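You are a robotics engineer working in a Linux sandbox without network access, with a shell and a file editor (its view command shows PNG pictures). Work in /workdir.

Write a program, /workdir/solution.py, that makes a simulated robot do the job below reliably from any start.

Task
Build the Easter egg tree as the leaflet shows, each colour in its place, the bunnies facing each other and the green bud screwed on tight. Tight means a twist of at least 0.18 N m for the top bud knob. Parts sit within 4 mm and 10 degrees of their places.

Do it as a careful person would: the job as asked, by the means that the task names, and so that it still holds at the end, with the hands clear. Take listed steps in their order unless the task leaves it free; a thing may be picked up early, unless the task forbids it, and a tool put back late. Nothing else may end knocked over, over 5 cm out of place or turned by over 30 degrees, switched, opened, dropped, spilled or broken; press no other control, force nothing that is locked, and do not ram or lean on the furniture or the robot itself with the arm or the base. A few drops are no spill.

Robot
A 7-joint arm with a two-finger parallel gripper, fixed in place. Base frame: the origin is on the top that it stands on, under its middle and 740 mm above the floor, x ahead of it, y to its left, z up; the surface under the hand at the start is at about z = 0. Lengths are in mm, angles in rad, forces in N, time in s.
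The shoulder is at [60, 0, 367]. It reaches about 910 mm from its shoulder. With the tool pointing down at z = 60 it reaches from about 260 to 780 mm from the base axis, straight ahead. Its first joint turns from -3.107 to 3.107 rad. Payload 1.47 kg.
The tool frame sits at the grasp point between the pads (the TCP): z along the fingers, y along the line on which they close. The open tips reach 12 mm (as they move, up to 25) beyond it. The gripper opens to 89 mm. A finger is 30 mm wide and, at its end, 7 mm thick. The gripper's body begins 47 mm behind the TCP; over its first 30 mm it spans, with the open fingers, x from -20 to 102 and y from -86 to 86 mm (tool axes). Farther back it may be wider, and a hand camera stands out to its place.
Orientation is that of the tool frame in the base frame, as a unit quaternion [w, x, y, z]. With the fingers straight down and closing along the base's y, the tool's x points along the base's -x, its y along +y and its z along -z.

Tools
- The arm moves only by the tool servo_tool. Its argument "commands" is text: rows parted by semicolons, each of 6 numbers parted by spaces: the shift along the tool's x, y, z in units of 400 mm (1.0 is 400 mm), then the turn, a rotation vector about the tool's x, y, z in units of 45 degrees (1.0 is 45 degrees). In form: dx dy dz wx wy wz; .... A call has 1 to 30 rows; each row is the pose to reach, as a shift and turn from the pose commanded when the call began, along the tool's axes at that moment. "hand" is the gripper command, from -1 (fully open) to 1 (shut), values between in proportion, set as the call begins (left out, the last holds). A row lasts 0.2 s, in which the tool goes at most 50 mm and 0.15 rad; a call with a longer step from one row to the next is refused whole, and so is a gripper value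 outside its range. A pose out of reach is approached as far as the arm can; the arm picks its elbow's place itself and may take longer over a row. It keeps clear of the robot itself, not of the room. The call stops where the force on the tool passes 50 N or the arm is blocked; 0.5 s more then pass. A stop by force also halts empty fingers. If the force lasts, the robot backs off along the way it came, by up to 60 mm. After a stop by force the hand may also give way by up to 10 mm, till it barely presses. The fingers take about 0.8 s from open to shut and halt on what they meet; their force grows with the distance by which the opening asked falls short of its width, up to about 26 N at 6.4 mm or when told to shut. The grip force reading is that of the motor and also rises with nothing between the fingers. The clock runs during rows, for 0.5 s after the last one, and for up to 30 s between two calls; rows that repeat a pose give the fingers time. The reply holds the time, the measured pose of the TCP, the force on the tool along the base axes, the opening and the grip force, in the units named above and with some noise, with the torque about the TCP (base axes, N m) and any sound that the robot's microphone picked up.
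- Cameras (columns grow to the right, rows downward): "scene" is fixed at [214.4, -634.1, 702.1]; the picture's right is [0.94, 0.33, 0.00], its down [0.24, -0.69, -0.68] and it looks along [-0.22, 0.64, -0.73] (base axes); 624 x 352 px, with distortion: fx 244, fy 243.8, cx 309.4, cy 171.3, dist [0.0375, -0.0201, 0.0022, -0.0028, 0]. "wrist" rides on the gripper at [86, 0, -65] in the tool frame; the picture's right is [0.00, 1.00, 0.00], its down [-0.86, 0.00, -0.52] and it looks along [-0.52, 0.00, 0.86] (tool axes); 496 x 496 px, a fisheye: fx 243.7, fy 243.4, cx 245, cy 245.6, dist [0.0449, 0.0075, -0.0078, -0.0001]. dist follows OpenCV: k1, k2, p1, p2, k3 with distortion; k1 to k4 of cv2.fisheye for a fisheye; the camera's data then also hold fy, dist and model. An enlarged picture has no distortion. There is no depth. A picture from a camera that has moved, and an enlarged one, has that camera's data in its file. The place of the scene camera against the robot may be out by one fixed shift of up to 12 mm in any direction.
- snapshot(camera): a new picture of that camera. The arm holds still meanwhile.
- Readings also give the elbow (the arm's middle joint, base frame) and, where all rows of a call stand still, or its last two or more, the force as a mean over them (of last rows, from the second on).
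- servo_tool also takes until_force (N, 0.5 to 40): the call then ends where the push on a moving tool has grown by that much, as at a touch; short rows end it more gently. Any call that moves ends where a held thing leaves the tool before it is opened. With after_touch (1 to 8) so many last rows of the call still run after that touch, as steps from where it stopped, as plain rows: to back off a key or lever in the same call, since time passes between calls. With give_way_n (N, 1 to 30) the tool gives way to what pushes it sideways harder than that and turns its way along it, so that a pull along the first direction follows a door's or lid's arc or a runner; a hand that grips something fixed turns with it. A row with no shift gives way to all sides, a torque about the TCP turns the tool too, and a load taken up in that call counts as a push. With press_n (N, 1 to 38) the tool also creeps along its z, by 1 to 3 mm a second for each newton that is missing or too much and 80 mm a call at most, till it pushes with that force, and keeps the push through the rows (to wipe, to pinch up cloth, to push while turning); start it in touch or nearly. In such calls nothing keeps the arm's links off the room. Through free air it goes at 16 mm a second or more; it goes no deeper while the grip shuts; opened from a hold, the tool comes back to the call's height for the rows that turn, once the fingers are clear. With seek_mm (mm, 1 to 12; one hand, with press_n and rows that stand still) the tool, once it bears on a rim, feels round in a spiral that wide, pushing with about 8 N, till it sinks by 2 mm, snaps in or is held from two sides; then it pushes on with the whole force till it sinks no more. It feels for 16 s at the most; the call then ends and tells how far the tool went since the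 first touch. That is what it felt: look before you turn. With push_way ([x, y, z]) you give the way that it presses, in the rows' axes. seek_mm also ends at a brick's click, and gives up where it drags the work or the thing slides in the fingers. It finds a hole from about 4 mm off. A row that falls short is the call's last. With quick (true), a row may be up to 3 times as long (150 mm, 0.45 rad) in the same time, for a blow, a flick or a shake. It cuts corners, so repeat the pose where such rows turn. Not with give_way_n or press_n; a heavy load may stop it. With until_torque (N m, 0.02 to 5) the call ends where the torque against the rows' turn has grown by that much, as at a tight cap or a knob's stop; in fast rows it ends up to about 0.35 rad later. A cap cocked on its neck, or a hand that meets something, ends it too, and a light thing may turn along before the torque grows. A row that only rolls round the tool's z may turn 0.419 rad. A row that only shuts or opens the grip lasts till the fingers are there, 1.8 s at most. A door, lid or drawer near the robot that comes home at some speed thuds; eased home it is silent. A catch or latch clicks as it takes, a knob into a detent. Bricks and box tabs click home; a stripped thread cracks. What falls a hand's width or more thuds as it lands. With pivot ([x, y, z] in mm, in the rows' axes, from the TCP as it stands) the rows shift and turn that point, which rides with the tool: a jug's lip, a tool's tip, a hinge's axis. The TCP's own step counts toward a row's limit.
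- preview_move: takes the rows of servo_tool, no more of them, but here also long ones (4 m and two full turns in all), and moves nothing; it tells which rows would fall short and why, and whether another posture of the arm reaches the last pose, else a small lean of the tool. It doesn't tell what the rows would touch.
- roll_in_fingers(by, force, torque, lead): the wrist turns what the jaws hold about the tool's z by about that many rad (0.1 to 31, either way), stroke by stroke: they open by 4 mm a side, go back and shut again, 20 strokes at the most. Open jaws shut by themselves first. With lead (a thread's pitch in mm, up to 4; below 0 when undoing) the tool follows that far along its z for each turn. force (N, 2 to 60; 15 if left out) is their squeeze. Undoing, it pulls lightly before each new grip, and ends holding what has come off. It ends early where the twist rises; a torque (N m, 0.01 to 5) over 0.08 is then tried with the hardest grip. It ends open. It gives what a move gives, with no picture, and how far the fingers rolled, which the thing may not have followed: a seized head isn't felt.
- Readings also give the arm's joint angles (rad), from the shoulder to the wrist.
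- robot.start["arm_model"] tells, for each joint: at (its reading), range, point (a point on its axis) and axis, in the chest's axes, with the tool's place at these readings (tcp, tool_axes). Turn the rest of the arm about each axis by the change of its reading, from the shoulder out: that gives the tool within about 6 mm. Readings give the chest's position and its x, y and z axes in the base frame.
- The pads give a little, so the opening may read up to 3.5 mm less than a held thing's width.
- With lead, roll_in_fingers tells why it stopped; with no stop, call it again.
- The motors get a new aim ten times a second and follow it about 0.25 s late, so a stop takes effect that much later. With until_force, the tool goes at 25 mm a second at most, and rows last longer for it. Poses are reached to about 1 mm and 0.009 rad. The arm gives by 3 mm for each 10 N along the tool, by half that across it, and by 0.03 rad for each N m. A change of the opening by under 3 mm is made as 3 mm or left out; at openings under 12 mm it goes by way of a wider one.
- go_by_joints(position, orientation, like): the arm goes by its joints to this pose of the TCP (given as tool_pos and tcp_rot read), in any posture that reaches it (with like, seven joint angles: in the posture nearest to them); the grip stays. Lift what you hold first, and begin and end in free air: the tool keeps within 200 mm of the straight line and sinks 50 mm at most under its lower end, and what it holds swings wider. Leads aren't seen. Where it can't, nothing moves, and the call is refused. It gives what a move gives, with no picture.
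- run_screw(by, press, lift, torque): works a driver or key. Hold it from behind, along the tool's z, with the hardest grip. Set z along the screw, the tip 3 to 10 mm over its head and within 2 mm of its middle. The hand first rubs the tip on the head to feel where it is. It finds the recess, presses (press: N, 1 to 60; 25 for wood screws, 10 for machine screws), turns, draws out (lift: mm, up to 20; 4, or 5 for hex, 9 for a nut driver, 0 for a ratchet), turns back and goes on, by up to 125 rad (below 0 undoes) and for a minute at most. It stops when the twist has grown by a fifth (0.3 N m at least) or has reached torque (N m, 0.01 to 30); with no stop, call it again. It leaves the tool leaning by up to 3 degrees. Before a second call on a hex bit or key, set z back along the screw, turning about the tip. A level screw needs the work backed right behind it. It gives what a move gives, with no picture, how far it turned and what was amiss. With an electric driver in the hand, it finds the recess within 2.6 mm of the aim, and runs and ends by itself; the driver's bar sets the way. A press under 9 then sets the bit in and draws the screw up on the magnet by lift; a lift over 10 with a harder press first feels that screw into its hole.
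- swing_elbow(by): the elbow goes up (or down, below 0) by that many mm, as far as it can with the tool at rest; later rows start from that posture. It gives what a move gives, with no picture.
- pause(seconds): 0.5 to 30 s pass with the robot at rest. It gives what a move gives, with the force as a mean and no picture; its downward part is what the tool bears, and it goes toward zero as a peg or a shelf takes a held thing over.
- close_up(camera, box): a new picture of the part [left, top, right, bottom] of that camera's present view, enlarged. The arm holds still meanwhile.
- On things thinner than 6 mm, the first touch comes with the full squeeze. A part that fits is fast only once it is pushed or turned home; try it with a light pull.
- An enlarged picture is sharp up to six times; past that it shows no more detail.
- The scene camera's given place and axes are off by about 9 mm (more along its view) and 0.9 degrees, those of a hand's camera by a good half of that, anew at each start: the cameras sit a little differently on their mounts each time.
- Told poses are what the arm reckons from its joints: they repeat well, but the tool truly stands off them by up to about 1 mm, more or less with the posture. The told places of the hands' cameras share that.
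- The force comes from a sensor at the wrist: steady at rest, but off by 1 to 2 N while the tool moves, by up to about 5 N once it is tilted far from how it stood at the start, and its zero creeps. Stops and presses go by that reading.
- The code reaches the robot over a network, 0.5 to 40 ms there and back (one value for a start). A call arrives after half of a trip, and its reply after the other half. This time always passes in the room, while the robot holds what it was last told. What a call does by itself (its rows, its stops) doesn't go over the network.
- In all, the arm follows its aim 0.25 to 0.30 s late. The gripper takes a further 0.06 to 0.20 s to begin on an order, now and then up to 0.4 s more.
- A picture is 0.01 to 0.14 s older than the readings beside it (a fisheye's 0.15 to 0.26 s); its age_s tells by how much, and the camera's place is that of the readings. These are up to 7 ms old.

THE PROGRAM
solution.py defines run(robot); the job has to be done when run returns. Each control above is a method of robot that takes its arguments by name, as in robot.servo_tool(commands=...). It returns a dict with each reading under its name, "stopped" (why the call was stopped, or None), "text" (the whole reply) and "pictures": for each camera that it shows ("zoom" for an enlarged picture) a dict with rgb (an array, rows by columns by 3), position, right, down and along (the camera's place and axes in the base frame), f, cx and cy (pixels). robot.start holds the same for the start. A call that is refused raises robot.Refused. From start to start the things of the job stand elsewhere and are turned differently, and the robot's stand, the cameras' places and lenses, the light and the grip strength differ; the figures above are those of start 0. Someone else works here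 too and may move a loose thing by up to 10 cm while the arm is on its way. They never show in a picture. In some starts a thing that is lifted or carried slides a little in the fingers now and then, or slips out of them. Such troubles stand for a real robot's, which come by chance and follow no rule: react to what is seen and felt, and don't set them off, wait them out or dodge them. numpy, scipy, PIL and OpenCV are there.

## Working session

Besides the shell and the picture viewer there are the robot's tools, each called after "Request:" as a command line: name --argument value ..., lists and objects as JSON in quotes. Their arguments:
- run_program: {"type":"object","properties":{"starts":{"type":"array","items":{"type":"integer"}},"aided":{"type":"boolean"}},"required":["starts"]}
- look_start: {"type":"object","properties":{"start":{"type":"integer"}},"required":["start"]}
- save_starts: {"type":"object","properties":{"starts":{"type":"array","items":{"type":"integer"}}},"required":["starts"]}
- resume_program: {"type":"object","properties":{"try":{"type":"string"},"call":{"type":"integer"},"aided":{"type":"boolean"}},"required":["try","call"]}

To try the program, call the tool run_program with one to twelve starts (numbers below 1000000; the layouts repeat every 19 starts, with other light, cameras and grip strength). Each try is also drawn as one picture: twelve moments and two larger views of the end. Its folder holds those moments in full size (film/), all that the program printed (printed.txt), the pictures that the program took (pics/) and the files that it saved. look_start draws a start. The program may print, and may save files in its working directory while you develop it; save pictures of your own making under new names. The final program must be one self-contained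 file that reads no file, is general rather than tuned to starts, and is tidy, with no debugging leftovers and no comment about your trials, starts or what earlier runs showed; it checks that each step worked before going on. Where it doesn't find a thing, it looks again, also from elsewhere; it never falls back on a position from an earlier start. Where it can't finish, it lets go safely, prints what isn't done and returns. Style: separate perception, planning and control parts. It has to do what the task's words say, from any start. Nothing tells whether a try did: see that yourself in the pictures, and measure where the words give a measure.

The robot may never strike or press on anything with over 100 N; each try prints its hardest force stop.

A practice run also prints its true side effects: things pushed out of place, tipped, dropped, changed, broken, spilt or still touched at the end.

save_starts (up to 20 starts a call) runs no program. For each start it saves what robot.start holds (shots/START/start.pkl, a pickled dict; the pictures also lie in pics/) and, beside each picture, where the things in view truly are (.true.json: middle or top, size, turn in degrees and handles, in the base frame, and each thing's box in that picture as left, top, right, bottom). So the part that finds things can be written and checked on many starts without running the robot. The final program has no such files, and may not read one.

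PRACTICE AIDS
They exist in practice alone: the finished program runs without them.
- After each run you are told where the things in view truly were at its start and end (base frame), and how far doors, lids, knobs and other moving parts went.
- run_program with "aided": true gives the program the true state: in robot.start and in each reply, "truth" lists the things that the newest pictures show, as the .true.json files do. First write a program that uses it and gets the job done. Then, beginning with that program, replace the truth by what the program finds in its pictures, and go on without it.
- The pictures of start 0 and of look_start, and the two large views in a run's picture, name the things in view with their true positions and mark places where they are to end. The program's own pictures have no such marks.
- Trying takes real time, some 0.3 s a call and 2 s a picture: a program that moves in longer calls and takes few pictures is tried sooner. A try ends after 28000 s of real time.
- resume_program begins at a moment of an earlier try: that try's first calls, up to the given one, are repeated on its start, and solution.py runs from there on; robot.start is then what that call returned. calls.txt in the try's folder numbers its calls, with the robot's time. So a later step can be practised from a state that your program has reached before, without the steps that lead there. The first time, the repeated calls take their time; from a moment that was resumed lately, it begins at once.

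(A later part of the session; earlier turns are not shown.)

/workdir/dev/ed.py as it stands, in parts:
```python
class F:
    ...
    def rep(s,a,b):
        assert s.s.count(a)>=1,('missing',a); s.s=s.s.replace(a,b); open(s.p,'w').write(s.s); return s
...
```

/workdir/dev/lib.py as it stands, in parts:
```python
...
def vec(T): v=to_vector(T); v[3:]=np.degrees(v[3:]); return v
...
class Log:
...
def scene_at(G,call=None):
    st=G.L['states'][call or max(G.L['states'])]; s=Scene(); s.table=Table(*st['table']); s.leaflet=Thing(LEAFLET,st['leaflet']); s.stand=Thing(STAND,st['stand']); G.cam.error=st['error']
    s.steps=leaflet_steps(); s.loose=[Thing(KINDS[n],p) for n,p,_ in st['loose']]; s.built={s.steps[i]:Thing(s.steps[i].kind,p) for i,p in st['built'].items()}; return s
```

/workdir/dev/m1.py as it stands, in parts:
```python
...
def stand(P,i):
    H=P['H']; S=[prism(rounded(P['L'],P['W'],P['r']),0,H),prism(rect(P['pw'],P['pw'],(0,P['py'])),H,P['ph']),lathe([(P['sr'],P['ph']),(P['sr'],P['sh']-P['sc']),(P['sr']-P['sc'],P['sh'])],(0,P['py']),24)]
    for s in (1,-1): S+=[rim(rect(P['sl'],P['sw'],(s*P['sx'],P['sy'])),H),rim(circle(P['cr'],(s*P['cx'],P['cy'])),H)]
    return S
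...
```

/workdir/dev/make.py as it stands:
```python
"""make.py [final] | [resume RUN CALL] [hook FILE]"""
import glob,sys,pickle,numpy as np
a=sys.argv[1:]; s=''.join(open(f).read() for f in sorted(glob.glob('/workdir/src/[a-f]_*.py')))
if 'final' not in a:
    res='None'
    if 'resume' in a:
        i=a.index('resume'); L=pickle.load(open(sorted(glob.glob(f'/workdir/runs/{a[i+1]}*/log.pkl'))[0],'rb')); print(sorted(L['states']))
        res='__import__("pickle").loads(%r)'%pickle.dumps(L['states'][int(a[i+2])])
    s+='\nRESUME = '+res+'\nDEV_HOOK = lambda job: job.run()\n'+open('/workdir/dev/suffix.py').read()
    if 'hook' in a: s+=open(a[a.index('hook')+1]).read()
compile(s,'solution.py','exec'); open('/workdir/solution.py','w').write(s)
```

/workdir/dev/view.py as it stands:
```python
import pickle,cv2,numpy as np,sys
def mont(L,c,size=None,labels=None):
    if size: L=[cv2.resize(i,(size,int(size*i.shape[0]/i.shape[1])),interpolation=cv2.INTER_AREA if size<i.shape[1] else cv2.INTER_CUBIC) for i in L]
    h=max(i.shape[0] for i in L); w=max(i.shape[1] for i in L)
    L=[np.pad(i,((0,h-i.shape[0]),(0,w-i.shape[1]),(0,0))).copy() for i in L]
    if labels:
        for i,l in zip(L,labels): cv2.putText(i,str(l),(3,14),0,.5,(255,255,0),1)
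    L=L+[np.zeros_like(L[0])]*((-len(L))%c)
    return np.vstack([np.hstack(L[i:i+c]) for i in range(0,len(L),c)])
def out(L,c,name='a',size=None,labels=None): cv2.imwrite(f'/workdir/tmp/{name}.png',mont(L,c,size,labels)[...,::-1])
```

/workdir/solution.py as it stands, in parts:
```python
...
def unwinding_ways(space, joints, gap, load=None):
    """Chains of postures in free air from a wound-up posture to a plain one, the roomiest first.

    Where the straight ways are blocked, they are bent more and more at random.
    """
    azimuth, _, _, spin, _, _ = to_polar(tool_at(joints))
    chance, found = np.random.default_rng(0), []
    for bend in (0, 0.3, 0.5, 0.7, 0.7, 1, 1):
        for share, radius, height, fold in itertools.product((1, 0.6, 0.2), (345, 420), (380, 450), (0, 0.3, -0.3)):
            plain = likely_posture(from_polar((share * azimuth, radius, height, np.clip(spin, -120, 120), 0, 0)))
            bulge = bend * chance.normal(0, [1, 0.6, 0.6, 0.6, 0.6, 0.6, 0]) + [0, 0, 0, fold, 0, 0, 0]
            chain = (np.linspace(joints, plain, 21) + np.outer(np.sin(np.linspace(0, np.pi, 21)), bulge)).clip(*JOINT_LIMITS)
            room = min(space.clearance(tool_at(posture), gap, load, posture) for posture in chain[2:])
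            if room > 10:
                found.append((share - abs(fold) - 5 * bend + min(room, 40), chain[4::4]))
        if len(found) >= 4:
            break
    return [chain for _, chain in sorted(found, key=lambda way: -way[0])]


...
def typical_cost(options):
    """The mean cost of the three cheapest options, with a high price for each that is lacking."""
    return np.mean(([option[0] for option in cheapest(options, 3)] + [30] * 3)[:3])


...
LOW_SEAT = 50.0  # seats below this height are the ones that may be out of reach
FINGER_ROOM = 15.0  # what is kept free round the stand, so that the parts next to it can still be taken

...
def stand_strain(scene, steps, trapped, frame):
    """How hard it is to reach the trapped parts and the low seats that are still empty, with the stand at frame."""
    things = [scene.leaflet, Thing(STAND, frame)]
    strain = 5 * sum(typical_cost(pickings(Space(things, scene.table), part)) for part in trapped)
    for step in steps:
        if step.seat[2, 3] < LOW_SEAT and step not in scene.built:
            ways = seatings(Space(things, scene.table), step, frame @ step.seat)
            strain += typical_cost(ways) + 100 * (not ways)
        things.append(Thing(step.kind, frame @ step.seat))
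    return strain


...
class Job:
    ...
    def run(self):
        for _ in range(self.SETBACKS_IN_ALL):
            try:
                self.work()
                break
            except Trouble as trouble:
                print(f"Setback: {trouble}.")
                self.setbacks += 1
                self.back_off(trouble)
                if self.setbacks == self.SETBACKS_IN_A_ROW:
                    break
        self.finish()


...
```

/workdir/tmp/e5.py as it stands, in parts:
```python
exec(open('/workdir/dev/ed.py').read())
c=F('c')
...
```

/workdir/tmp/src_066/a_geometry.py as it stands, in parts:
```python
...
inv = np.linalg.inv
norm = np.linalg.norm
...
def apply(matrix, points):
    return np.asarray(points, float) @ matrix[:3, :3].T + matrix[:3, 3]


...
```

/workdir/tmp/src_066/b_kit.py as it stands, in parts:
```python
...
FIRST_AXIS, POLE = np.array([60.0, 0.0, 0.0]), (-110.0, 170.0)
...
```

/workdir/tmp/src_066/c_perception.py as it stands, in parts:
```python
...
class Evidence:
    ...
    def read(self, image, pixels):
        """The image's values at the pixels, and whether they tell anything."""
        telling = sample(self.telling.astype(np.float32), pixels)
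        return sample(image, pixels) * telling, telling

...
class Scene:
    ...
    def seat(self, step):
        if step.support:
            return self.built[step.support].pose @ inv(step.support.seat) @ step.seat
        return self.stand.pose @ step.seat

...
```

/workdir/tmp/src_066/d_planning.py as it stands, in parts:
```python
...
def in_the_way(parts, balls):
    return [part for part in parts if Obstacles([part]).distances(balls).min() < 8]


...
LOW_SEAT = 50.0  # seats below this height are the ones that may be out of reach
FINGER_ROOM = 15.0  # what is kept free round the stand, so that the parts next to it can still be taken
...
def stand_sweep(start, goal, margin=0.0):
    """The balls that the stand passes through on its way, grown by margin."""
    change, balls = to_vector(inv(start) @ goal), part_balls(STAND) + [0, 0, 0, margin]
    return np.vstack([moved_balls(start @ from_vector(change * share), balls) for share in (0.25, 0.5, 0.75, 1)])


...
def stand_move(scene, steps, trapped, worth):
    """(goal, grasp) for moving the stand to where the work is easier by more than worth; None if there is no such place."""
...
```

```bash
cd /workdir && sed -n 400,780p src/c_perception.py
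```

```text
def matches(evidence, kind, site, radius, cell):
    """The best place within radius of site for each attitude and turn of a kind, the best of all first."""
    site = np.asarray(site, float)
    ranked = sorted(((each.sharpness(site + [0, 0, 10]), i) for i, each in enumerate(evidence)), reverse=True)
    chosen = [(evidence[i], sharpness) for sharpness, i in ranked[:6] if sharpness > 0.05]
    if not chosen:
        return []
    colours = [kind.colour, *LOOKALIKES.get(kind.colour, [])]
    solids = [solid for solid in kind.solids if solid.colour in colours]
    play = int(np.ceil(radius / cell))
    half = int((kind.radius + min(np.ptp(np.vstack([s.points for s in solids])[:, 2]), 90) + 8) / cell)
    grid = ground_grid(site, half + play, cell)
    patches = [each.read(each.verdict(kind.colour), each.pixels(grid)) for each, _ in chosen]
    weights = np.array([sharpness for _, sharpness in chosen]) ** 2
    weights /= weights.sum()

    def attempt(attitude, angle):
        rest = pose(site) @ turn("z", angle) @ kind.resting(attitude)
        clouds = [apply(rest, solid.points) - site for solid in solids]
        score, shadows = 0, []
        for (each, _), (verdict, _), weight in zip(chosen, patches, weights):
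            eye, shadow = each.camera[:3, 3] - site, np.zeros((2 * half + 1,) * 2, np.float32)
            for cloud in clouds:
                stretch = eye[2] / np.maximum(eye[2] - cloud[:, 2:], 5)
                paint(shadow, (eye[:2] + (cloud[:, :2] - eye[:2]) * stretch) / cell + half, 1)
            x, y, w, h = cv2.boundingRect(shadow.astype(np.uint8))
            if w:
                window = verdict[y:y + h + 2 * play, x:x + w + 2 * play].astype(np.float32)
                score = score + weight * cv2.matchTemplate(window, shadow[y:y + h, x:x + w], cv2.TM_CCORR)
            shadows.append(shadow)
        row, col = np.unravel_index(np.argmax(score), (2 * play + 1,) * 2)
        seen = sum(weight * (shadow * telling[row:row + 2 * half + 1, col:col + 2 * half + 1]).sum()
                   for shadow, (_, telling), weight in zip(shadows, patches, weights))
        return Match(kind, shift((col - play) * cell, (row - play) * cell) @ rest,
                     np.max(score) * cell**2, np.max(score) / max(seen, 1))

    step = 7.5 if kind.radius > 60 else 20
    found = []
    for attitude in kind.attitudes(evidence[0].raised):
        period = (kind.period or step) if attitude is UPRIGHT else 360
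        tried = {angle: attempt(attitude, angle) for angle in np.arange(0, period, step)}
        best = max(tried, key=lambda angle: tried[angle].area)
        for centre in {best, (best + 180) % 360} & set(tried):
            finer = [attempt(attitude, centre + k * step / 3) for k in (-1, 1) if len(tried) > 1]
            found.append(max([tried[centre], *finer], key=lambda match: match.area))
    return sorted(found, key=lambda match: -match.area)


def blobs(evidence, colour):
    """The centres and radii of the patches of a colour on the table, the largest first."""
    _, labels, stats, _ = cv2.connectedComponentsWithStats((overhead_map(evidence, colour) > 0.4).astype(np.uint8))
    order = [i for i in np.argsort(-stats[:, cv2.CC_STAT_AREA]) if i and stats[i, cv2.CC_STAT_AREA] >= 8]
    return [cv2.minEnclosingCircle(PLAN[labels == i][:, :2].astype(np.float32)) for i in order[:12]]


@dataclass(eq=False)
class Table:
    frame: np.ndarray
    half: np.ndarray

    def margin(self, points):
        """How far inside the table's edge the points are."""
        return (self.half - abs(apply(inv(self.frame), points)[..., :2])).min(-1)

    def headroom(self, points):
        """How far the points are from the room: a wall may stand at the far long edge; the others may be overhung a little."""
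        across = self.half.argmin()
        base, local = (apply(inv(self.frame), each)[..., across] for each in (FIRST_AXIS, points))
        return np.minimum(self.half[across] - 15 + np.sign(base) * local, self.margin(points) + 110)


def find_table(evidence):
    """The rectangle round the wood that is about as bright as the wood before the robot; the floor is darker."""
    grid, sums, weights = ground_grid((300, 0, 0), 200, 6), 0, 0
    for each in evidence:
        pixels = each.pixels(grid)
        share, telling = each.read(each.share("wood"), pixels)
        sums, weights = sums + np.array([share, each.read(each.view.image.mean(2), pixels)[0]]), weights + telling
    share, light = sums / weights.clip(1)
    before = (share > 0.7) & (norm(grid - [350, 0, 0], axis=2) < 230)
    if before.sum() < 200:
        return None
    wood = (share > 0.7) & (light > 0.68 * np.median(light[before]))
    _, labels = cv2.connectedComponents(cv2.morphologyEx(wood.astype(np.uint8), cv2.MORPH_OPEN, np.ones((5, 5), np.uint8)))
    in_reach = (grid[..., 0] > 0) & (norm(grid - FIRST_AXIS, axis=2) < 500)
    points = grid[np.isin(labels, labels[in_reach]) & (labels > 0)]
    angle = cv2.minAreaRect(points[:, :2].astype(np.float32))[2]
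    bounds = {a: np.percentile(apply(turn("z", -a), points)[:, :2], [0.5, 99.5], axis=0)
              for a in angle + np.arange(-4, 4.1, 0.5)}
    angle = min(bounds, key=lambda a: np.ptp(bounds[a], axis=0).prod())
    return Table(turn("z", angle) @ shift(*bounds[angle].mean(0)), np.ptp(bounds[angle], axis=0) / 2 + 4)


def find_large(evidence, kind):
    """The stand or the leaflet, roughly: the best match on the largest patches of its colour."""
    found = [match for centre, radius in blobs(evidence, kind.colour)[:2] if radius > 50
             for match in matches(evidence, kind, (*centre, 0), 100, 5)[:1]]
    best = max(found, key=lambda match: match.area, default=None)
    if best is None or best.fill < 0.3:
        return None
    return Thing(kind, matches(evidence, kind, (*best.pose[:2, 3], 0), 20, 3)[0].pose)


def find_parts(evidence, kinds, floors, confirm):
    """Loose parts of the listed kinds: again and again the match that explains most, if the edges bear it out.

    floors gives the heights that the ground may have at a place; confirm fits a thing to the edges and returns its support.
    Returns each part with its support.
    """
    found = {}
    for colour in dict.fromkeys(kind.colour for kind in sorted(kinds, key=lambda kind: -kind.radius)):
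        wanted, tried = [kind for kind in kinds if kind.colour == colour], {}
        while wanted:
            options = []
            for (centre, radius), kind in itertools.product(blobs(evidence, colour), dict.fromkeys(wanted)):
                key = (kind, *np.round([*centre, radius]))
                if key not in tried and radius > 0.25 * kind.radius:
                    play = min(100, 15 + max(0, radius - 0.8 * kind.radius) + max(0, kind.radius - radius) * 0.6)
                    cell = 2.5 if max(play, kind.radius) > 60 else 1.5
                    tried[key] = [match for z in floors(centre) for match in matches(evidence, kind, (*centre, z), play, cell)
                                  if match.fill > 0.22 and match.area > 110]
                    tried[key].sort(key=lambda match: -match.area)
                options += [key] if tried.get(key) else []
            if not options:
                break
            key = max(options, key=lambda key: tried[key][0].area)
            rivals = [(match.area, Thing(match.kind, match.pose)) for match in tried[key][:12]
                      if match.area > 0.7 * tried[key][0].area]
            rivals = [(confirm(thing), area * (1 if thing.upright else 0.85), thing) for area, thing in rivals]
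            support, _, thing = max(rivals, key=lambda rival: rival[0] * rival[1])
            tried[key] = []
            if support > 0.5:
                found[thing] = support
                wanted.remove(thing.kind)
                for each in evidence:
                    each.cover(thing, 1)
                tried = {key: value for key, value in tried.items()
                         if norm(np.array(key[1:3]) - thing.centre[:2]) > key[3] + thing.kind.radius}
    return found


# ---- The scene ----------------------------------------------------------------------------------


def presence(view, thing, others):
    """The share of a thing's visible bulk that shows its colour; None if too little of it is in view."""
    solids = [solid for solid in thing.kind.solids if solid.colour == thing.kind.colour]
    points = np.vstack([solid.centre + scale * (solid.points[::3] - solid.centre) for solid in solids for scale in (0.3, 0.7)])
    points = apply(view.sees(thing), points)
    pixels = view.pixels(points)
    seen = view.contains(pixels, 2) & (points[:, 2] > 10)
    seen[seen] = ~hidden(view, points[seen], [*others, *view.hand], 1.0)
    if seen.mean() < 0.15:
        return None
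    return share_of(view.shares(sample(view.image, pixels[seen][None])), thing.kind.colour).mean()


def levelled(thing):
    """The pose of a lying round part, turned about its own axis so that its y is level."""
    if thing.upright or thing.kind.period:
        return thing.pose
    axis = thing.pose[:3, 2]
    side = unit(np.cross([0, 0, 1], axis))
    return pose(thing.pose[:3, 3], np.c_[np.cross(side, axis), side, axis])


class Scene:
    """Where everything is believed to be: the loose parts, and for each step that is done its part."""

    def __init__(self):
        self.base = Thing(ROBOT_BASE, UPRIGHT)
        self.table = self.leaflet = self.stand = None
        self.loose, self.built = [], {}

    def fixtures(self):
        return [thing for thing in (self.leaflet, self.stand, *self.built.values()) if thing]

    def things(self, without=None):
        return [thing for thing in self.fixtures() + self.loose if thing is not without]

    def occluders(self):
        return [self.base, *self.things()]

    def seat(self, step):
        if step.support:
            return self.built[step.support].pose @ inv(step.support.seat) @ step.seat
        return self.stand.pose @ step.seat

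    def floors(self, place):
        """The heights of what a loose part at that place may rest on: the table, the stand, or near its edge either."""
        beyond = (abs(apply(inv(self.stand.pose), (*place, 0))[:2]) - STAND.blocks[0].half[:2]).max()
        return [0.0] * int(beyond > -35) + [STAND_TOP] * int(beyond < 15)

    def move_stand(self, frame):
        """Gives the stand a new pose and takes the built parts along."""
        for thing in self.built.values():
            thing.pose = frame @ inv(self.stand.pose) @ thing.pose
        self.stand = Thing(STAND, frame)

    def find_fixtures(self, views):
        """Finds the table, the leaflet and the stand in views of the whole workplace; returns whether it did."""
        camera, wide = views[0].camera, [view for view in views if view.wide]
        self.table = self.table if camera.calibrated else find_table([Evidence(view, [self.base]) for view in wide])
        evidence = [Evidence(view, [self.base], self.table) for view in wide]
        self.leaflet = find_large(evidence, LEAFLET) or self.leaflet
        if camera.calibrated and self.track_stand(views, 4) > 0.65:
            return True
        stand = find_large(evidence, STAND)
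        if not (self.table and stand and self.leaflet):
            return False
        options, first_error = [], camera.error
        for angle in (0, 180):
            guess, camera.error = Guess(Thing(STAND, stand.pose @ turn("z", angle)), [8, 8, 1, 0.1, 0.1, 3]), first_error
            fit([guess], views, [self.base], (12, 8, 5, 3, 2), None if camera.calibrated else MOUNT_SPREAD)
            options.append((guess.support(), guess.thing.pose, camera.error))
        support, frame, camera.error = max(options, key=lambda option: option[0])
        if support > 0.45:
            self.move_stand(frame)
        return support > 0.45

    def calibrate(self, stand_views, finger_views):
        """Finds the error of the camera's mount from how it sees the stand and the fingers."""
        guesses = [Guess(view.hand[0], [0.3, 0.1, 0.3, 0.2, 0.2, 0.2], views=[view]) for view in finger_views]
        guesses.append(Guess(self.stand, [8, 8, 1, 0.1, 0.1, 3], views=stand_views))
        fit(guesses, stand_views + finger_views, self.occluders(), (8, 5, 3, 2, 1, 0.6), MOUNT_SPREAD)
        return min(guesses[-1].support([view]) for view in stand_views) > 0.5

    def find_loose(self, views, kinds):
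        """Finds the parts of these kinds that lie about; returns the patches (centre, radius) that call for a closer look."""
        fit([Guess(self.leaflet, [15, 15, 0.5, 0.1, 0.1, 4])], [view for view in views if view.wide],
            [self.base, self.stand], (20, 10, 5, 3))
        self.loose, patches = [], []
        for raised in (False, True):
            known = [self.base, *self.things(self.stand), Thing(BARE_POST if raised else STAND, self.stand.pose)]
            evidence = [Evidence(view, known, self.table, raised) for view in views]
            floors = self.floors if raised else lambda place: [0.0]
            found = find_parts(evidence, kinds, floors, functools.partial(self.confirm, evidence))
            found = [part for part, support in found.items() if raised or part.upright or support > 0.65]
            self.loose += found
            kinds = list((Counter(kinds) - Counter(part.kind for part in found)).elements())
            patches += [(part.centre, part.kind.radius) for part in found if raised or not (part.upright or part.kind is BUD)]
            if not kinds:
                return patches
        return patches + [(np.array([*centre, 22]), kind.radius) for kind in dict.fromkeys(kinds)
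                          for centre, _ in blobs(evidence, kind.colour)[:2]]

    def confirm(self, evidence, part):
        """Fits a part that was found by its colour, if need be as leaning; returns its support."""
        views = [each.view for each in sorted(evidence, key=lambda each: -each.sharpness(part.centre))[:5]]
        support = self.locate(part, views, 4).support()
        sunk = -apply(part.pose, part.kind.points)[:, 2].min()
        support -= np.clip((sunk - 2) / 10, 0, 0.3) * (part.kind in BRANCHES and not part.upright)
        if 0.2 < support < 0.6 or evidence[0].raised:
            leaning = Guess(Thing(part.kind, part.pose), [5, 5, 8, 8, 8, 5])
            fit([leaning], views, self.occluders(), (10, 6, 4, 2, 1.2, 0.7))
            handicap = 0.05 if evidence[0].raised else 0.15
            if leaning.support() - handicap > support:
                support, part.pose = leaning.support() - handicap, levelled(leaning.thing)
        return support

    def locate(self, part, views, reach):
        """Fits a loose part that is at most about reach off."""
        lean, spin = (0.2, 5 if part.kind.period else 0.01) if part.upright else (3, 5)
        guess = Guess(part, [reach, reach, 1 if part.upright else 1.5, lean, lean, spin])
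        fit([guess], views, self.occluders(), [r for r in (6, 4, 2) if r <= reach] + [1.2, 0.7])
        part.pose = levelled(part)
        return guess

    def track_stand(self, views, reach):
        """Fits the stand anew; returns its support."""
        frame = self.stand.pose
        guess = Guess(Thing(STAND, frame), [reach, reach, 0.5, 0.08, 0.08, reach / 2], frame @ shift(*POST, 80))
        fit([guess], views, [self.base, *self.things(self.stand)], [r for r in (5, 3) if r <= 1.5 * reach] + [1.5, 0.7])
        if guess.support() > 0.4:
            self.move_stand(guess.thing.pose)
        return guess.support()

    def track_post(self, views):
        """Shifts the stand so that its post fits close views best: the rest of it is too far off to be seen as truly."""
        guess = Guess(Thing(BARE_POST, self.stand.pose), [1.5, 1.5, 0.3, 0.01, 0.01, 0.1], self.stand.pose @ shift(*POST))
        fit([guess], views, [self.base, *self.things(self.stand)], (2.5, 1.2, 0.6))
        if guess.support() > 0.7:
            self.move_stand(guess.thing.pose)

    def stand_is_gone(self, view):
        """Whether the view takes in enough of the stand's place and does not show it there."""
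        guess = Guess(Thing(STAND, self.stand.pose), [2, 2, 0.5, 0.08, 0.08, 1])
        fit([guess], [view], [self.base, *self.things(self.stand)], (3, 1.5, 0.7))
        return guess.tally[view][1] > 25 and guess.support() < 0.3

    def track_branch(self, step, views):
        """Fits a built branch, which may have tipped to either side on the post; returns its support."""
        branch, options = self.built[step], []
        seat = self.seat(step)
        level = seat @ turn("z", heading((inv(seat) @ branch.pose)[:2, 0])) @ shift(0, 0, BRANCH_THICKNESS / 2)
        for angle in (0, -ROCKING, ROCKING):
            self.place_branch(step, level @ turn("y", angle) @ shift(0, 0, -BRANCH_THICKNESS / 2))
            guess = Guess(branch, [0.6, 0.6, 0.7, 0.8, 0.8, 2], level)
            fit([guess], views, self.occluders(), (4, 2, 1.2, 0.7))
            options.append((guess.support(), branch.pose))
        support, frame = max(options, key=lambda option: option[0])
        self.place_branch(step, frame)
        return support

    def place_branch(self, step, frame):
        """Gives a built branch a new pose and takes its eggs along."""
        self.built[step].pose = frame
        for other, egg in self.built.items():
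            if other.support is step:
                egg.pose = self.seat(other)

    def track_held(self, held, views, play):
        """Fits the part in the hand within play; it counts as having slid only if that fits clearly better."""
        tool, first = views[-1].tool, held.pose
        level = pose((0, 0, fingertip(views[-1].gap) - 12), tool[:3, :3].T) @ turn("z", heading(tool[:3, 1]) - 90)

        def attempt(spread, reaches, handicap, slide=UPRIGHT):
            held.pose = level @ slide @ inv(level) @ first
            guess = Guess(held, spread, level)
            fit([guess], views, self.occluders(), reaches)
            return guess.support() - handicap, held.pose

        options = [attempt(play * np.array([1, 0.7, 1, 2, 2, 1.5]), (1.2, 0.7), 0),
                   attempt([1, 0.3, 4, 1, 5, 0.6], (6, 3, 1.5, 0.7), 0.13 if held.kind in BUNNIES else 0.1)]
        if max(support for support, _ in options) < 0.6:
            options += [attempt([1.5, 0.3, 3, 1, 6, 0.6], (4, 2, 1.2, 0.7), 0.13, shift(0, 0, -drop) @ turn("y", angle))
                        for drop in (0, 5, 10) for angle in (-25, -12, 0, 12, 25)]
            options += [attempt([3, 2, 3, 5, 5, 5], (6, 4, 2, 1.2, 0.7), 0.18, turn(axis, angle))
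                        for axis in "xz" for angle in (-8, 8)]
        support, frame = max(options, key=lambda option: option[0])
        held.pose = frame if support > 0.4 else first
        return support

    def sits(self, step, views):
        """Whether the views show a built part at its place; None if they show too little of that place.

        It counts as out of place only if another pose fits clearly better.
        """
        seat, others = self.seat(step), [self.base, *self.things(self.built[step])]
        part = Thing(step.kind, seat)
        shares = [share for view in views if (share := presence(view, part, others)) is not None]
        if not shares or np.median(shares) < 0.35:
            return False if shares else None
        options = []
        for play, reaches, handicap in ((0.2, (2, 0.8), 0), (1, (6, 3, 1.5, 0.8), 0.2)):
            guess = Guess(Thing(step.kind, seat), play * np.array([1.5, 1.5, 3, 2.5, 2.5, 2.5 if step.kind.period else 0.01]))
            fit([guess], views, others, reaches)
            options.append((guess.support() - handicap, guess.thing))
        support, part = max(options, key=lambda option: option[0])
        if support < 0.3:
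            return None
        miss = part.centre - apply(seat, part.kind.centre)
        if step.support:
            play = norm(step.seat[:2, 3] - POST) * np.radians(ROCKING)
            miss[2] = max(0, abs((inv(self.stand.pose @ step.seat) @ part.pose)[2, 3]) - play)
        return bool(norm(miss) < PLACE_TOLERANCE and np.degrees(norm(to_vector(inv(seat) @ part.pose)[3:])) < ANGLE_TOLERANCE)

    def doubts(self, views):
        """The built steps that the views do not show as done. What is on the post is proved by the part on top."""
        for step in self.built:
            if step.kind in BRANCHES:
                self.track_branch(step, views)
        topmost = [step for step in self.built if step.on_post][-1:]
        return [step for step in self.built if (not step.on_post or step in topmost) and self.sits(step, views) is False]

    def fell_home(self, step, views):
        """Whether a part that was lost on its way seems to have dropped into its place; if so, it counts as built."""
        self.built[step] = Thing(step.kind, self.seat(step))
        if not self.sits(step, views):
            del self.built[step]
        return step in self.built

    def intruded(self, view, place):
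        """Whether the view shows colours near a place that no known thing accounts for."""
        evidence = Evidence(view, [], self.table)
        for thing in self.occluders():
            evidence.cover(thing, 9)
        bare = view.share(("wood", "timber", "dark"))
        strange, _ = evidence.read(1 - bare, evidence.pixels(ground_grid((*place[:2], 10), 45, 2)))
        return cv2.erode((strange > 0.7).astype(np.uint8), np.ones((6, 6), np.uint8), borderValue=0).any()
```

```bash
cd /workdir && cat dev/lib.py dev/suffix.py dev/ed.py dev/n; ls runs | tail -60 | tr '\n' ' '; du -sh runs; df -h /workdir | tail -1
```

```text
import glob,pickle,sys,time
sys.path.insert(0,'/workdir/dev')
for f in sorted(glob.glob('/workdir/src/[a-f]_*.py')): exec(compile(open(f).read(),f,'exec'))
from view import out
np.set_printoptions(precision=2,suppress=True,linewidth=170)
PAL=np.array([[200,170,120],[255,140,0],[110,50,20],[230,100,60],[255,0,0],[255,255,255],[120,200,100],[0,110,0],[60,120,255],[150,60,220],[255,130,190],[255,255,0],[0,0,0],[170,90,70]],float)
def classes(v): return (v.shares(v.image)@PAL).astype(np.uint8)
def load(r): return pickle.load(open(glob.glob(f'/workdir/runs/{r}/log.pkl')[0] if '_' in r else glob.glob(f'/workdir/runs/{r}*/log.pkl')[0],'rb'))
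def draw(v,things,around=()):
    im=v.picture['rgb'].copy()
    for t in things:
        o=[a for a in around if a is not t]+([] if t.kind.name=='fingers' else [Thing(fingers_kind(v.gap),UPRIGHT,True)])
        for pc,X,u,n in outline_samples(v,t,o,5):
            for p in u: cv2.circle(im,tuple((p*16).astype(int)),10,(0,255,255),-1,cv2.LINE_AA,4)
    return im
def vec(T): v=to_vector(T); v[3:]=np.degrees(v[3:]); return v
KINDS={k.name:k for k in [s.kind for s in leaflet_steps()]+[STAND,LEAFLET,ROBOT_BASE]}
class Log:
    def __init__(s,r):
        s.L=load(r); s.cam=Camera(); s.cache={}; s.fits=s.L['fits']; s.calls=s.L['calls']; s.cam.wood=s.fits[-1]['wood']; s.cam.error=s.fits[-1]['error']
    def gap(s,i):
        for n,k,r,t in s.calls[:s.L['pics'][i]['call']][::-1]:
            if 'finger_gap' in r: return r['finger_gap']
        return 88.9
    def view(s,i):
        if i not in s.cache:
            p=dict(s.L['pics'][i]); p['rgb']=cv2.imdecode(np.frombuffer(p['rgb'],np.uint8),1); s.cache[i]=View(s.cam,p,s.gap(i))
        return s.cache[i]
    def thing(s,t,gap=None): return Thing(fingers_kind(gap) if t[0]=='fingers' else KINDS[t[0]],t[1].copy(),t[2])
    def show(s,n,last=2):
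        f=s.fits[n]; s.cam.error=f['error']; around=[s.thing(t) for t in f['around']]
        return [draw(s.view(i),[s.thing(g['thing'],gap) for g in f['guesses'] if not g['views'] or i in g['views']],around) for i,gap in f['views'][-last:]]
def scene_at(G,call=None):
    st=G.L['states'][call or max(G.L['states'])]; s=Scene(); s.table=Table(*st['table']); s.leaflet=Thing(LEAFLET,st['leaflet']); s.stand=Thing(STAND,st['stand']); G.cam.error=st['error']
    s.steps=leaflet_steps(); s.loose=[Thing(KINDS[n],p) for n,p,_ in st['loose']]; s.built={s.steps[i]:Thing(s.steps[i].kind,p) for i,p in st['built'].items()}; return s


# ---- DEV LOGGING (not in the final file)
import pickle, time, traceback, os, sys
np.set_printoptions(precision=1, suppress=True, linewidth=170)
LOG = dict(calls=[], pics=[], fits=[], notes=[], states={})
def _vec(T): v = to_vector(T); v[3:] = np.degrees(v[3:]); return v
def note(*a):
    LOG['notes'].append('[%d] ' % len(LOG['calls']) + ' '.join(str(x) for x in a))
USUAL = ('stops so far', 'out of reach, approached as far as the arm can: row 1', 'clock', 'tool_pos', 'tcp_rot', 'contact_force', 'ft_torque', 'finger_gap', 'grip_force', 'joint', 'elbow', 'chest', 'mean force', 'stopped', 'fingers rolled', 'strokes')
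class Recorder:
    def __init__(s, robot): s.r = robot; s.start = robot.start; s.Refused = robot.Refused
    def __getattr__(s, name):
        def call(**kw):
            t = time.time(); reply = getattr(s.r, name)(**kw)
            for k, p in reply.get('pictures', {}).items():
                p['index'] = len(LOG['pics']); LOG['pics'].append({**p, 'rgb': cv2.imencode('.png', p['rgb'])[1].tobytes(), 'call': len(LOG['calls']) + 1})
            LOG['calls'].append((name, kw, {k: v for k, v in reply.items() if k != 'pictures'}, time.time() - t))
            if name not in ('snapshot', 'close_up', 'preview_move'):
                odd = [l for l in reply['text'].split('\n') if not l.startswith(USUAL)]
                if odd: note('ODD', odd)
            return reply
        return call
_fit = fit
def _th(t): return (t.kind.name, t.pose.copy(), t.in_hand)
def fit(guesses, views, around=(), reaches=(4, 2, 1, 0.6), mount_spread=None):
    e0 = views[0].camera.error if views else None
    _fit(guesses, views, around, reaches, mount_spread)
    who = sys._getframe(1).f_code.co_name
    LOG['fits'].append(dict(who=who, call=len(LOG['calls']), views=[(v.picture['index'], v.gap) for v in views], around=[_th(t) for t in [*around, *(views[-1].hand[1:] if views else [])] if all(t is not g.thing for g in guesses)],
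        reaches=reaches, e0=e0, error=views[0].camera.error, wood=views[0].camera.wood,
        guesses=[dict(thing=_th(g.thing), first=g.first, frame=g.frame, spread=g.spread, support=g.support(), views=g.views and [v.picture['index'] for v in g.views]) for g in guesses]))
    g = guesses[-1]
    if sys._getframe(2).f_code.co_name not in ('find_loose', 'confirm') and who != 'find_loose':
        d = _vec(inv(g.frame) @ g.thing.pose @ inv(g.first) @ g.frame); wide = who in ('attempt', 'track_branch', 'sits')
        note(' #%d' % (len(LOG['fits']) - 1), who, g.thing.kind.name, d, 's%.2f' % g.support(), '!' * bool(not wide and who not in ('find_fixtures', 'calibrate') and (g.support() < 0.7 or norm(d[:3]) > (4.5 if who == 'locate' else 2.5))))
_presence = presence
def presence(view, thing, others):
    r = _presence(view, thing, others)
    if r is not None: note(' #p%d presence' % view.picture['index'], thing.kind.name, '%.2f' % r, '')
    return r
def _wrap(cls, name, after=None):
    f = getattr(cls, name)
    def g(self, *a, **k):
        try: r = f(self, *a, **k)
        except Trouble as e:
            if not getattr(e, 'noted', 0): e.noted = 1; note('TROUBLE in', name, e)
            raise
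        if after: after(self, r, *a, **k)
        return r
    setattr(cls, name, g)
def _state(job):
    s = job.scene
    return dict(table=(s.table.frame, s.table.half), leaflet=s.leaflet.pose, stand=s.stand.pose, loose=[_th(t) for t in s.loose], built={job.steps.index(k): t.pose for k, t in s.built.items()},
                error=job.arm.camera.error, wood=job.arm.camera.wood, offset=job.arm.offset, held=job.arm.held and _th(job.arm.held), grip_gap=job.arm.grip_gap, release_gap=job.arm.release_gap, tight=(job.bud_grasp, job.bud_twist))
def _keep(job, *a, **k): LOG['states'][len(LOG['calls'])] = _state(job)
KINDS = {k.name: k for k in [s.kind for s in leaflet_steps()] + [STAND, LEAFLET, ROBOT_BASE]}
def restore(job, st):
    s = job.scene; s.table = Table(*st['table']); s.leaflet = Thing(LEAFLET, st['leaflet']); s.stand = Thing(STAND, st['stand'])
    s.loose = [Thing(KINDS[n], p) for n, p, _ in st['loose']]; s.built = {job.steps[i]: Thing(job.steps[i].kind, p) for i, p in st['built'].items()}
    job.arm.camera.error, job.arm.camera.wood, job.arm.camera.calibrated = st['error'], st['wood'], True; job.bud_grasp, job.bud_twist = st['tight'] if isinstance(st.get('tight'), tuple) else (None, None)
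    if st.get('held'): job.arm.held, job.arm.grip_gap = Thing(KINDS[st['held'][0]], st['held'][1], True), st['grip_gap']; job.arm.release_gap = st.get('release_gap', st['grip_gap'] + 10)
def _chosen(job, t, *a, **k):
    if t: note('plan', t.part.kind.name, '' if t.part.upright else 'LYING', 'c%.1f' % t.cost, 'hold', t.hold.point, np.round(to_polar(t.start @ t.grasp)[:5]).astype(int), np.round(to_polar(t.goal @ t.grasp)[:5]).astype(int), '!' * bool(t.cost > 12))
    else: note('plan none of', len(a[0]))
_wrap(Job, 'choose', _chosen)
_wrap(Job, 'look_round', lambda j, r: (note('LOOKED mount', _vec(j.arm.camera.error), 'found', len(j.scene.loose), 'of', len(j.missing()), [t.kind.name for t in j.scene.loose if not t.upright]), _keep(j)))
_wrap(Job, 'build', lambda j, r, s: (note('BUILT', s.kind.name, ''), _keep(j)))
_wrap(Job, 'take', lambda j, r, t: note('taken gap', j.arm.gap, ''))
_wrap(Job, 'work')
_wrap(Job, 'inspect')
_wrap(Job, 'put_down', lambda j, r, g: (note('PUT DOWN', j.scene.loose[-1].kind.name), _keep(j)))
_wrap(Arm, 'feel', lambda a, r, way, steps, force, **k: note('feel', force, r, a.tool[:3, 3], LOG['calls'][-1][2]['contact_force'], '!' * (force > 5)))
_wrap(Arm, 'twist', lambda a, r: note('twist %.3f' % r, 'grip', max(c[2].get('grip_force', 0) for c in LOG['calls'][-5:])))
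_wrap(Job, 'insert', lambda j, r, s: note('home', (inv(j.scene.seat(s)) @ j.arm.tool @ j.arm.held.pose)[:3, 3], ''))
_wrap(Arm, 'command', lambda a, r, name, **k: name != 'servo_tool' and note(name, r, a.told, LOG['calls'][-1][2].get('fingers rolled', ''), '' if name != 'roll_in_fingers' else '.'))
_track_held = Scene.track_held
def _track(self, held, views, play):
    first = held.pose; r = _track_held(self, held, views, play); d = _vec(held.pose @ inv(first)); m = norm(apply(held.pose, held.kind.centre) - apply(first, held.kind.centre))
    if m > 1.2 or norm(d[3:]) > 3 or r < 0.7: note('SLID', held.kind.name, '%.1f mm %.1f deg s%.2f' % (m, norm(d[3:]), r))
    return r
Scene.track_held = _track
_wrap(Scene, 'track_branch', lambda s, r, step, v: note('branch', step.kind.name, _vec(inv(s.seat(step)) @ s.built[step].pose), 's%.2f' % r, '!' * bool(r < 0.7)))
_wrap(Scene, 'doubts', lambda s, r, v: r and note('DOUBTS', [x.kind.name for x in r]))
_wrap(Job, 'unwind' if 0 else 'free_hand')
if RESUME:
    _look = Job.look_round
    def _first(j): restore(j, RESUME); _keep(j); Job.look_round = _look
    Job.look_round = _first
def run(robot):
    t0 = time.time(); job = None
    try:
        job = Job(Recorder(robot)); DEV_HOOK(job)
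    except Exception as e:
        note('EXC', traceback.format_exc()[-700:] if not isinstance(e, Trouble) else e); print(LOG['notes'][-1])
    try: _keep(job)
    except Exception: pass
    print('%d calls %d pics %.0fs (robot %.0fs)' % (len(LOG['calls']), len(LOG['pics']), time.time() - t0, sum(c[3] for c in LOG['calls'])))
    pickle.dump(LOG, open('log.pkl', 'wb')); open('notes.txt', 'w').write('\n'.join(LOG['notes']) + '\n')

_free_run = Space.free_run
def _fr(self, joints, tools):
    r = _free_run(self, joints, tools)
    if r < len(tools): note('CUT', r, 'of', len(tools), joints, '!')
    return r
Space.free_run = _fr
_stand_move = stand_move
def stand_move(scene, steps, trapped, worth):
    r = _stand_move(scene, steps, trapped, worth)
    if r: note('MOVE STAND', r[0][:2, 3] - scene.stand.pose[:2, 3], _vec(inv(scene.stand.pose) @ r[0])[5].round(), '!')
    return r
_wrap(Job, 'place_stand', _keep)
_wrap(Scene, 'sits', lambda s, r, step, v: r is not True and note('SITS', step.kind.name, r, '!' * (r is False)))
class F:
    def __init__(s,c):
        import glob; s.p=glob.glob(f'/workdir/src/{c}_*.py')[0]; s.s=open(s.p).read()
    def rep(s,a,b):
        assert s.s.count(a)>=1,('missing',a); s.s=s.s.replace(a,b); open(s.p,'w').write(s.s); return s
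    def cut(s,a,b,new):
        i=s.s.index(a); j=s.s.index(b,i); s.s=s.s[:i]+new+s.s[j:]; open(s.p,'w').write(s.s); return s
#!/bin/bash
# short notes of runs: only flagged lines
for f in /workdir/runs/$1*/notes.txt; do echo "== $f" | sed 's#/workdir/runs/##;s#/notes.txt##'; grep -v ' $\|plan none\|heard: thud\| confirm ' $f | cut -c1-170; done
053_start16 053_start2 053_start3 053_start4 054_start100 054_start101 054_start102 054_start103 054_start104 054_start99 055_start105 055_start106 055_start108 055_start109 055_start110 055_start111 056_start104 057_start105 057_start112 057_start113 057_start114 057_start115 057_start116 058_start112 059_start112 060_start112 061_start117 061_start118 061_start119 061_start120 061_start121 061_start122 061_start123 062_start119 063_start124 063_start125 063_start126 063_start127 063_start128 063_start129 064_start130 064_start131 064_start132 064_start133 064_start134 064_start135 065_start136 065_start137 065_start138 065_start139 065_start140 065_start153 065_start154 066_start141 066_start142 066_start143 066_start144 066_start145 066_start146 066_start147 22G	runs
/dev/vda        252G   24G   59G  29% /
```

```bash
cd /workdir && cat > tmp/t_near.py <<'EOF'
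exec(open('/workdir/dev/lib.py').read())
runs=['065_start136','065_start137','065_start138','065_start139','065_start140','065_start153','065_start154']+['066_start%d'%i for i in range(141,148)]+['055_start110','055_start111','057_start112','057_start113','057_start114']
for r in runs:
    try: G=Log(r)
    except Exception as e: print(r,e); continue
    ks=sorted(G.L['states']); s0=scene_at(G,ks[0]); s1=scene_at(G,ks[-1])
    seats=np.array([st.seat[:3,3] for st in s0.steps if st.seat[2,3]<LOW_SEAT])
    f=lambda s: np.round(norm((apply(s.stand.pose,seats)-FIRST_AXIS)[:,:2],axis=1)).astype(int)
    print(r,int(r.split('start')[1])%19,f(s0),f(s1),np.round(vec(inv(s0.stand.pose)@s1.stand.pose)[[0,1,5]]))
EOF
python3 tmp/t_near.py; dev/n 066_start143 | head -70
```

```text
065_start136 3 [161 166 177 187 212 212] [214 202 235 210 257 257] [ 10.  45. -12.]
065_start137 4 [193 196 207 213 244 244] [195 197 210 214 246 246] [ 1.  2. -1.]
065_start138 5 [249 197 284 180 265 265] [249 197 285 180 265 265] [-0.  0. -0.]
065_start139 6 [219 186 249 182 249 249] [219 186 249 182 249 249] [ 0.  0. -0.]
065_start140 7 [298 265 324 257 329 329] [298 265 324 257 329 329] [-0.  0.  0.]
065_start153 1 [238 200 268 194 265 265] [228 209 250 214 267 267] [-0.  1. 11.]
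065_start154 2 [197 279 154 324 259 259] [283 347 253 386 351 351] [ 90.  12. -25.]
066_start141 8 [400 324 444 284 389 389] [401 324 444 284 389 389] [-0.  0. -0.]
066_start142 9 [329 244 376 198 300 300] [365 285 410 243 348 348] [-44.   9.  12.]
066_start143 10 [160 210 148 246 227 227] [169 199 169 228 231 231] [ -0.   2. -12.]
066_start144 11 [247 209 277 201 274 274] [246 208 276 200 273 273] [-0. -1. -0.]
066_start145 12 [222 245 222 269 178 178] [252 265 257 282 202 202] [-29. -32.  -1.]
066_start146 13 [174 192 182 216 231 231] [174 192 182 215 231 231] [-0.  0. -0.]
066_start147 14 [297 212 343 166 268 268] [300 238 339 211 307 307] [-17.  41.  25.]
055_start110 15 [374 458 328 504 409 409] [374 458 328 505 409 409] [ 0.  0. -0.]
055_start111 16 [177 195 185 219 234 234] [178 195 185 219 235 235] [-0.  1. -0.]
057_start112 17 [214 157 252 139 226 226] [317 327 322 342 373 373] [-105.  101.   46.]
057_start113 18 [162 179 171 204 218 218] [173 170 192 185 220 220] [  1.   2. -12.]
057_start114 0 [294 246 326 230 314 314] [294 246 326 229 314 314] [-0. -0. -0.]
== 066_start143
[101] LOOKED mount [ 0.8 -5.4  1.9 -0.2  0.2  0.1] found 19 of 19 ['bud']
[101] MOVE STAND [0. 0.] -12.0 !
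[148] PUT DOWN bud
[225] TROUBLE in insert the tulip found no way in
[232] SLID tulip 5.2 mm 15.7 deg s0.42
[237] PUT DOWN tulip
[296] SITS tulip False !
[309] LOOKED mount [ 0.8 -5.4  1.9 -0.2  0.2  0.1] found 19 of 19 ['tulip']
[353] plan tulip LYING c14.1 hold (0, 0, 23.7) [-90 495  31  -6  54] [-47 207  53 -40 -25] !
[398] plan white bunny  c12.5 hold (3, 0, 36) [-42 417  49 -29  12] [ -3 168  63 -98  12] !
[429] TROUBLE in build there is no free route
[485] LOOKED mount [ 0.8 -5.4  1.9 -0.2  0.2  0.1] found 16 of 17 []
[496] PUT DOWN white bunny
[526] TROUBLE in command a move was refused: it found no way there; nothing moved
[536] SLID white bunny 3.5 mm 1.1 deg s0.85
[593] plan short sleeve  c15.4 hold (0, 0, 15) [ 78 341  27 147  63] [-30 238  49 139  63] !
[627] feel 7 True [ 266.5 -117.8   94.1] [-1.3, -2.5, -1.8] !
[629] feel 9 True [ 266.6 -117.1   50.8] [-2.4, -2.8, -0.5] !
[657] TROUBLE in command the long branch has slipped out of the hand
[723] SITS long branch False !
[735] LOOKED mount [ 0.8 -5.4  1.9 -0.2  0.2  0.1] found 14 of 14 ['long branch']
[764] PUT DOWN long branch
[790] SLID long branch 0.0 mm 0.0 deg s0.69
[1067] SLID yellow egg 1.9 mm 1.6 deg s0.83
[1150] feel 7 True [ 266.5 -109.2  160.5] [-0.7, -0.3, 0.7] !
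[1218]  #726 track_post post [ 0.2 -0.  -0.1  0.   0.   0. ] s0.67 !
[1235] roll_in_fingers None [ 262.6 -108.8  219.7] 17.104 .
[1242] roll_in_fingers the arm has no room for the strokes [ 263.2 -108.8  215.7] 8.029 .
[1246] roll_in_fingers the twist at the wrist rose to the torque asked for [ 262.9 -109.3  216.1] 12.828 .
[1253] roll_in_fingers the twist at the wrist rose to the torque asked for [ 262.9 -108.4  217.5] 0.942 .
[1273] twist 0.363 grip 28.0
[1325] feel 7 True [276.5 -49.5 213.2] [-1.9, 0.7, 1.3] !
[1369] branch short branch [-1.2  0.1  0.9 -0.2  1.4 -1. ] s0.36 !
```

```bash
cd /workdir && cat > tmp/t_near2.py <<'EOF'
exec(open('/workdir/dev/lib.py').read())
runs=['065_start136','065_start137','065_start138','065_start139','066_start143','066_start146','066_start147','055_start111','057_start113']
old=stand_strain
def new(scene, steps, trapped, frame):
    r=old(scene,steps,trapped,frame)
    for step in steps:
        if step.seat[2, 3] < LOW_SEAT and step not in scene.built:
            r+=max(0, 190 - norm((frame @ step.seat)[:2, 3] - FIRST_AXIS[:2])) / 6
    return r
for r in runs:
    G=Log(r); ks=sorted(G.L['states']); s0=scene_at(G,ks[0])
    seats=np.array([st.seat[:3,3] for st in s0.steps if st.seat[2,3]<LOW_SEAT])
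    f=lambda p: np.round(norm((apply(p,seats)-FIRST_AXIS)[:,:2],axis=1)).astype(int)
    print(r,int(r.split('start')[1])%19,f(s0.stand.pose))
    for fn in (old,new):
        stand_strain=fn; m=stand_move(s0,s0.steps,(),7)
        print('   ',fn.__name__, m and (f(m[0]),np.round(vec(inv(s0.stand.pose)@m[0])[[0,1,5]]),[p.kind.name for p in in_the_way(s0.loose,stand_sweep(s0.stand.pose,m[0],FINGER_ROOM))], round(old(s0,s0.steps,(),m[0]),1)), round(old(s0,s0.steps,(),s0.stand.pose),1))
EOF
time python3 tmp/t_near2.py
```

```text
065_start136 3 [161 166 177 187 212 212]
    stand_strain (array([212, 200, 233, 208, 255, 255]), array([  9.,  43., -12.]), [], np.float64(38.7)) 168.6
    new (array([212, 200, 233, 208, 255, 255]), array([  9.,  43., -12.]), [], np.float64(38.7)) 168.6
065_start137 4 [193 196 207 213 244 244]
    stand_strain None 40.3
    new None 40.3
065_start138 5 [249 197 284 180 265 265]
    stand_strain None 40.2
    new None 40.2
065_start139 6 [219 186 249 182 249 249]
    stand_strain None 39.5
    new None 39.5
066_start143 10 [160 210 148 246 227 227]
    stand_strain (array([167, 199, 167, 228, 229, 229]), array([  0.,   0., -12.]), [], np.float64(41.5)) 49.8
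    new (array([214, 270, 194, 306, 283, 283]), array([ 90.,  -1., -12.]), [], np.float64(40.4)) 49.8
066_start146 13 [174 192 182 216 231 231]
    stand_strain None 39.4
    new None 39.4
066_start147 14 [297 212 343 166 268 268]
    stand_strain (array([299, 237, 338, 211, 306, 306]), array([-16.,  41.,  25.]), [], np.float64(40.0)) 285.4
    new (array([299, 237, 338, 211, 306, 306]), array([-16.,  41.,  25.]), [], np.float64(40.0)) 285.4
055_start111 16 [177 195 185 219 234 234]
    stand_strain None 40.3
    new None 40.3
057_start113 18 [162 179 171 204 218 218]
    stand_strain (array([172, 168, 191, 184, 218, 218]), array([ -0.,   0., -12.]), [], np.float64(38.7)) 52.4
    new (array([172, 168, 191, 184, 218, 218]), array([ -0.,   0., -12.]), [], np.float64(38.7)) 52.4
real	4m19.351s
user	4m17.183s
sys	0m0.433s
```

```bash
cd /workdir && python3 - <<'EOF'
exec(open('/workdir/dev/ed.py').read())
F('d').rep('''            strain += typical_cost(ways) + 100 * (not ways)
''','''            too_near = max(0, FOLDED_RADIUS - norm((frame @ step.seat)[:2, 3] - FIRST_AXIS[:2]))
            strain += typical_cost(ways) + 100 * (not ways) + too_near / 6
''').rep('''FINGER_ROOM = 15.0''','''FOLDED_RADIUS = 190.0  # nearer to its first axis than this, the arm has little room to turn the hand
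FINGER_ROOM = 15.0''').rep('''            bulge = bend * chance.normal(0, [1, 0.6, 0.6, 0.6, 0.6, 0.6, 0]) + [0, 0, 0, fold, 0, 0, 0]
''','''            if plain is None:
                continue
            bulge = bend * chance.normal(0, [1, 0.6, 0.6, 0.6, 0.6, 0.6, 0]) + [0, 0, 0, fold, 0, 0, 0]
''')
F('c').rep('''"""How far the points are from the room: a wall may stand at the far long edge; the others may be overhung a little."""''',
 '''"""How far the points are from the room: a wall may stand at the far long edge, the others may be overhung."""''')
F('f').rep('''            except Trouble as trouble:
                print(f"Setback''','''            except (Trouble, ValueError, cv2.error) as trouble:  # a fit that breaks down is a setback like any other
                print(f"Setback''')
EOF
python3 dev/make.py final; awk 'length>128{print FILENAME": "FNR": "length}' solution.py; python3 -m pyflakes solution.py 2>&1 | head; python3 - <<'EOF'
import ast,re,collections
s=open('/workdir/solution.py').read(); t=ast.parse(s)
names=[]
for n in ast.walk(t):
    if isinstance(n,(ast.FunctionDef,ast.ClassDef)): names.append(n.name)
for n in t.body:
    if isinstance(n,ast.Assign):
        for x in ast.walk(n):
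            if isinstance(x,ast.Name) and isinstance(x.ctx,ast.Store) and x.id.isupper(): names.append(x.id)
for n in sorted(set(names)):
    if len(re.findall(r'\b'+n+r'\b',s))<2: print('unused',n)
# unused locals/args
for f in ast.walk(t):
    if isinstance(f,ast.FunctionDef):
        loads={x.id for x in ast.walk(f) if isinstance(x,ast.Name) and isinstance(x.ctx,ast.Load)}
        st={x.id for x in ast.walk(f) if isinstance(x,ast.Name) and isinstance(x.ctx,ast.Store)}|{a.arg for a in f.args.args}
        u=st-loads-{'_','self'}
        if u: print(f.name,u)
EOF
grep -n -i "trial\|start [0-9]\|earlier\|debug\|layout\|truth\|open(" solution.py; grep -c "" solution.py; grep -n "print(" solution.py
```

```text
python3.13: No module named pyflakes
unused __post_init__
2624
2607:        print("Not done: " + ", ".join(undone) if undone else "The tree is built and the bud is tight.")
2615:                print(f"Setback: {trouble}.")
```

```bash
cd /workdir && cp -r src tmp/src_067 && cp solution.py tmp/final_067.py
```

```text
(no output)
```

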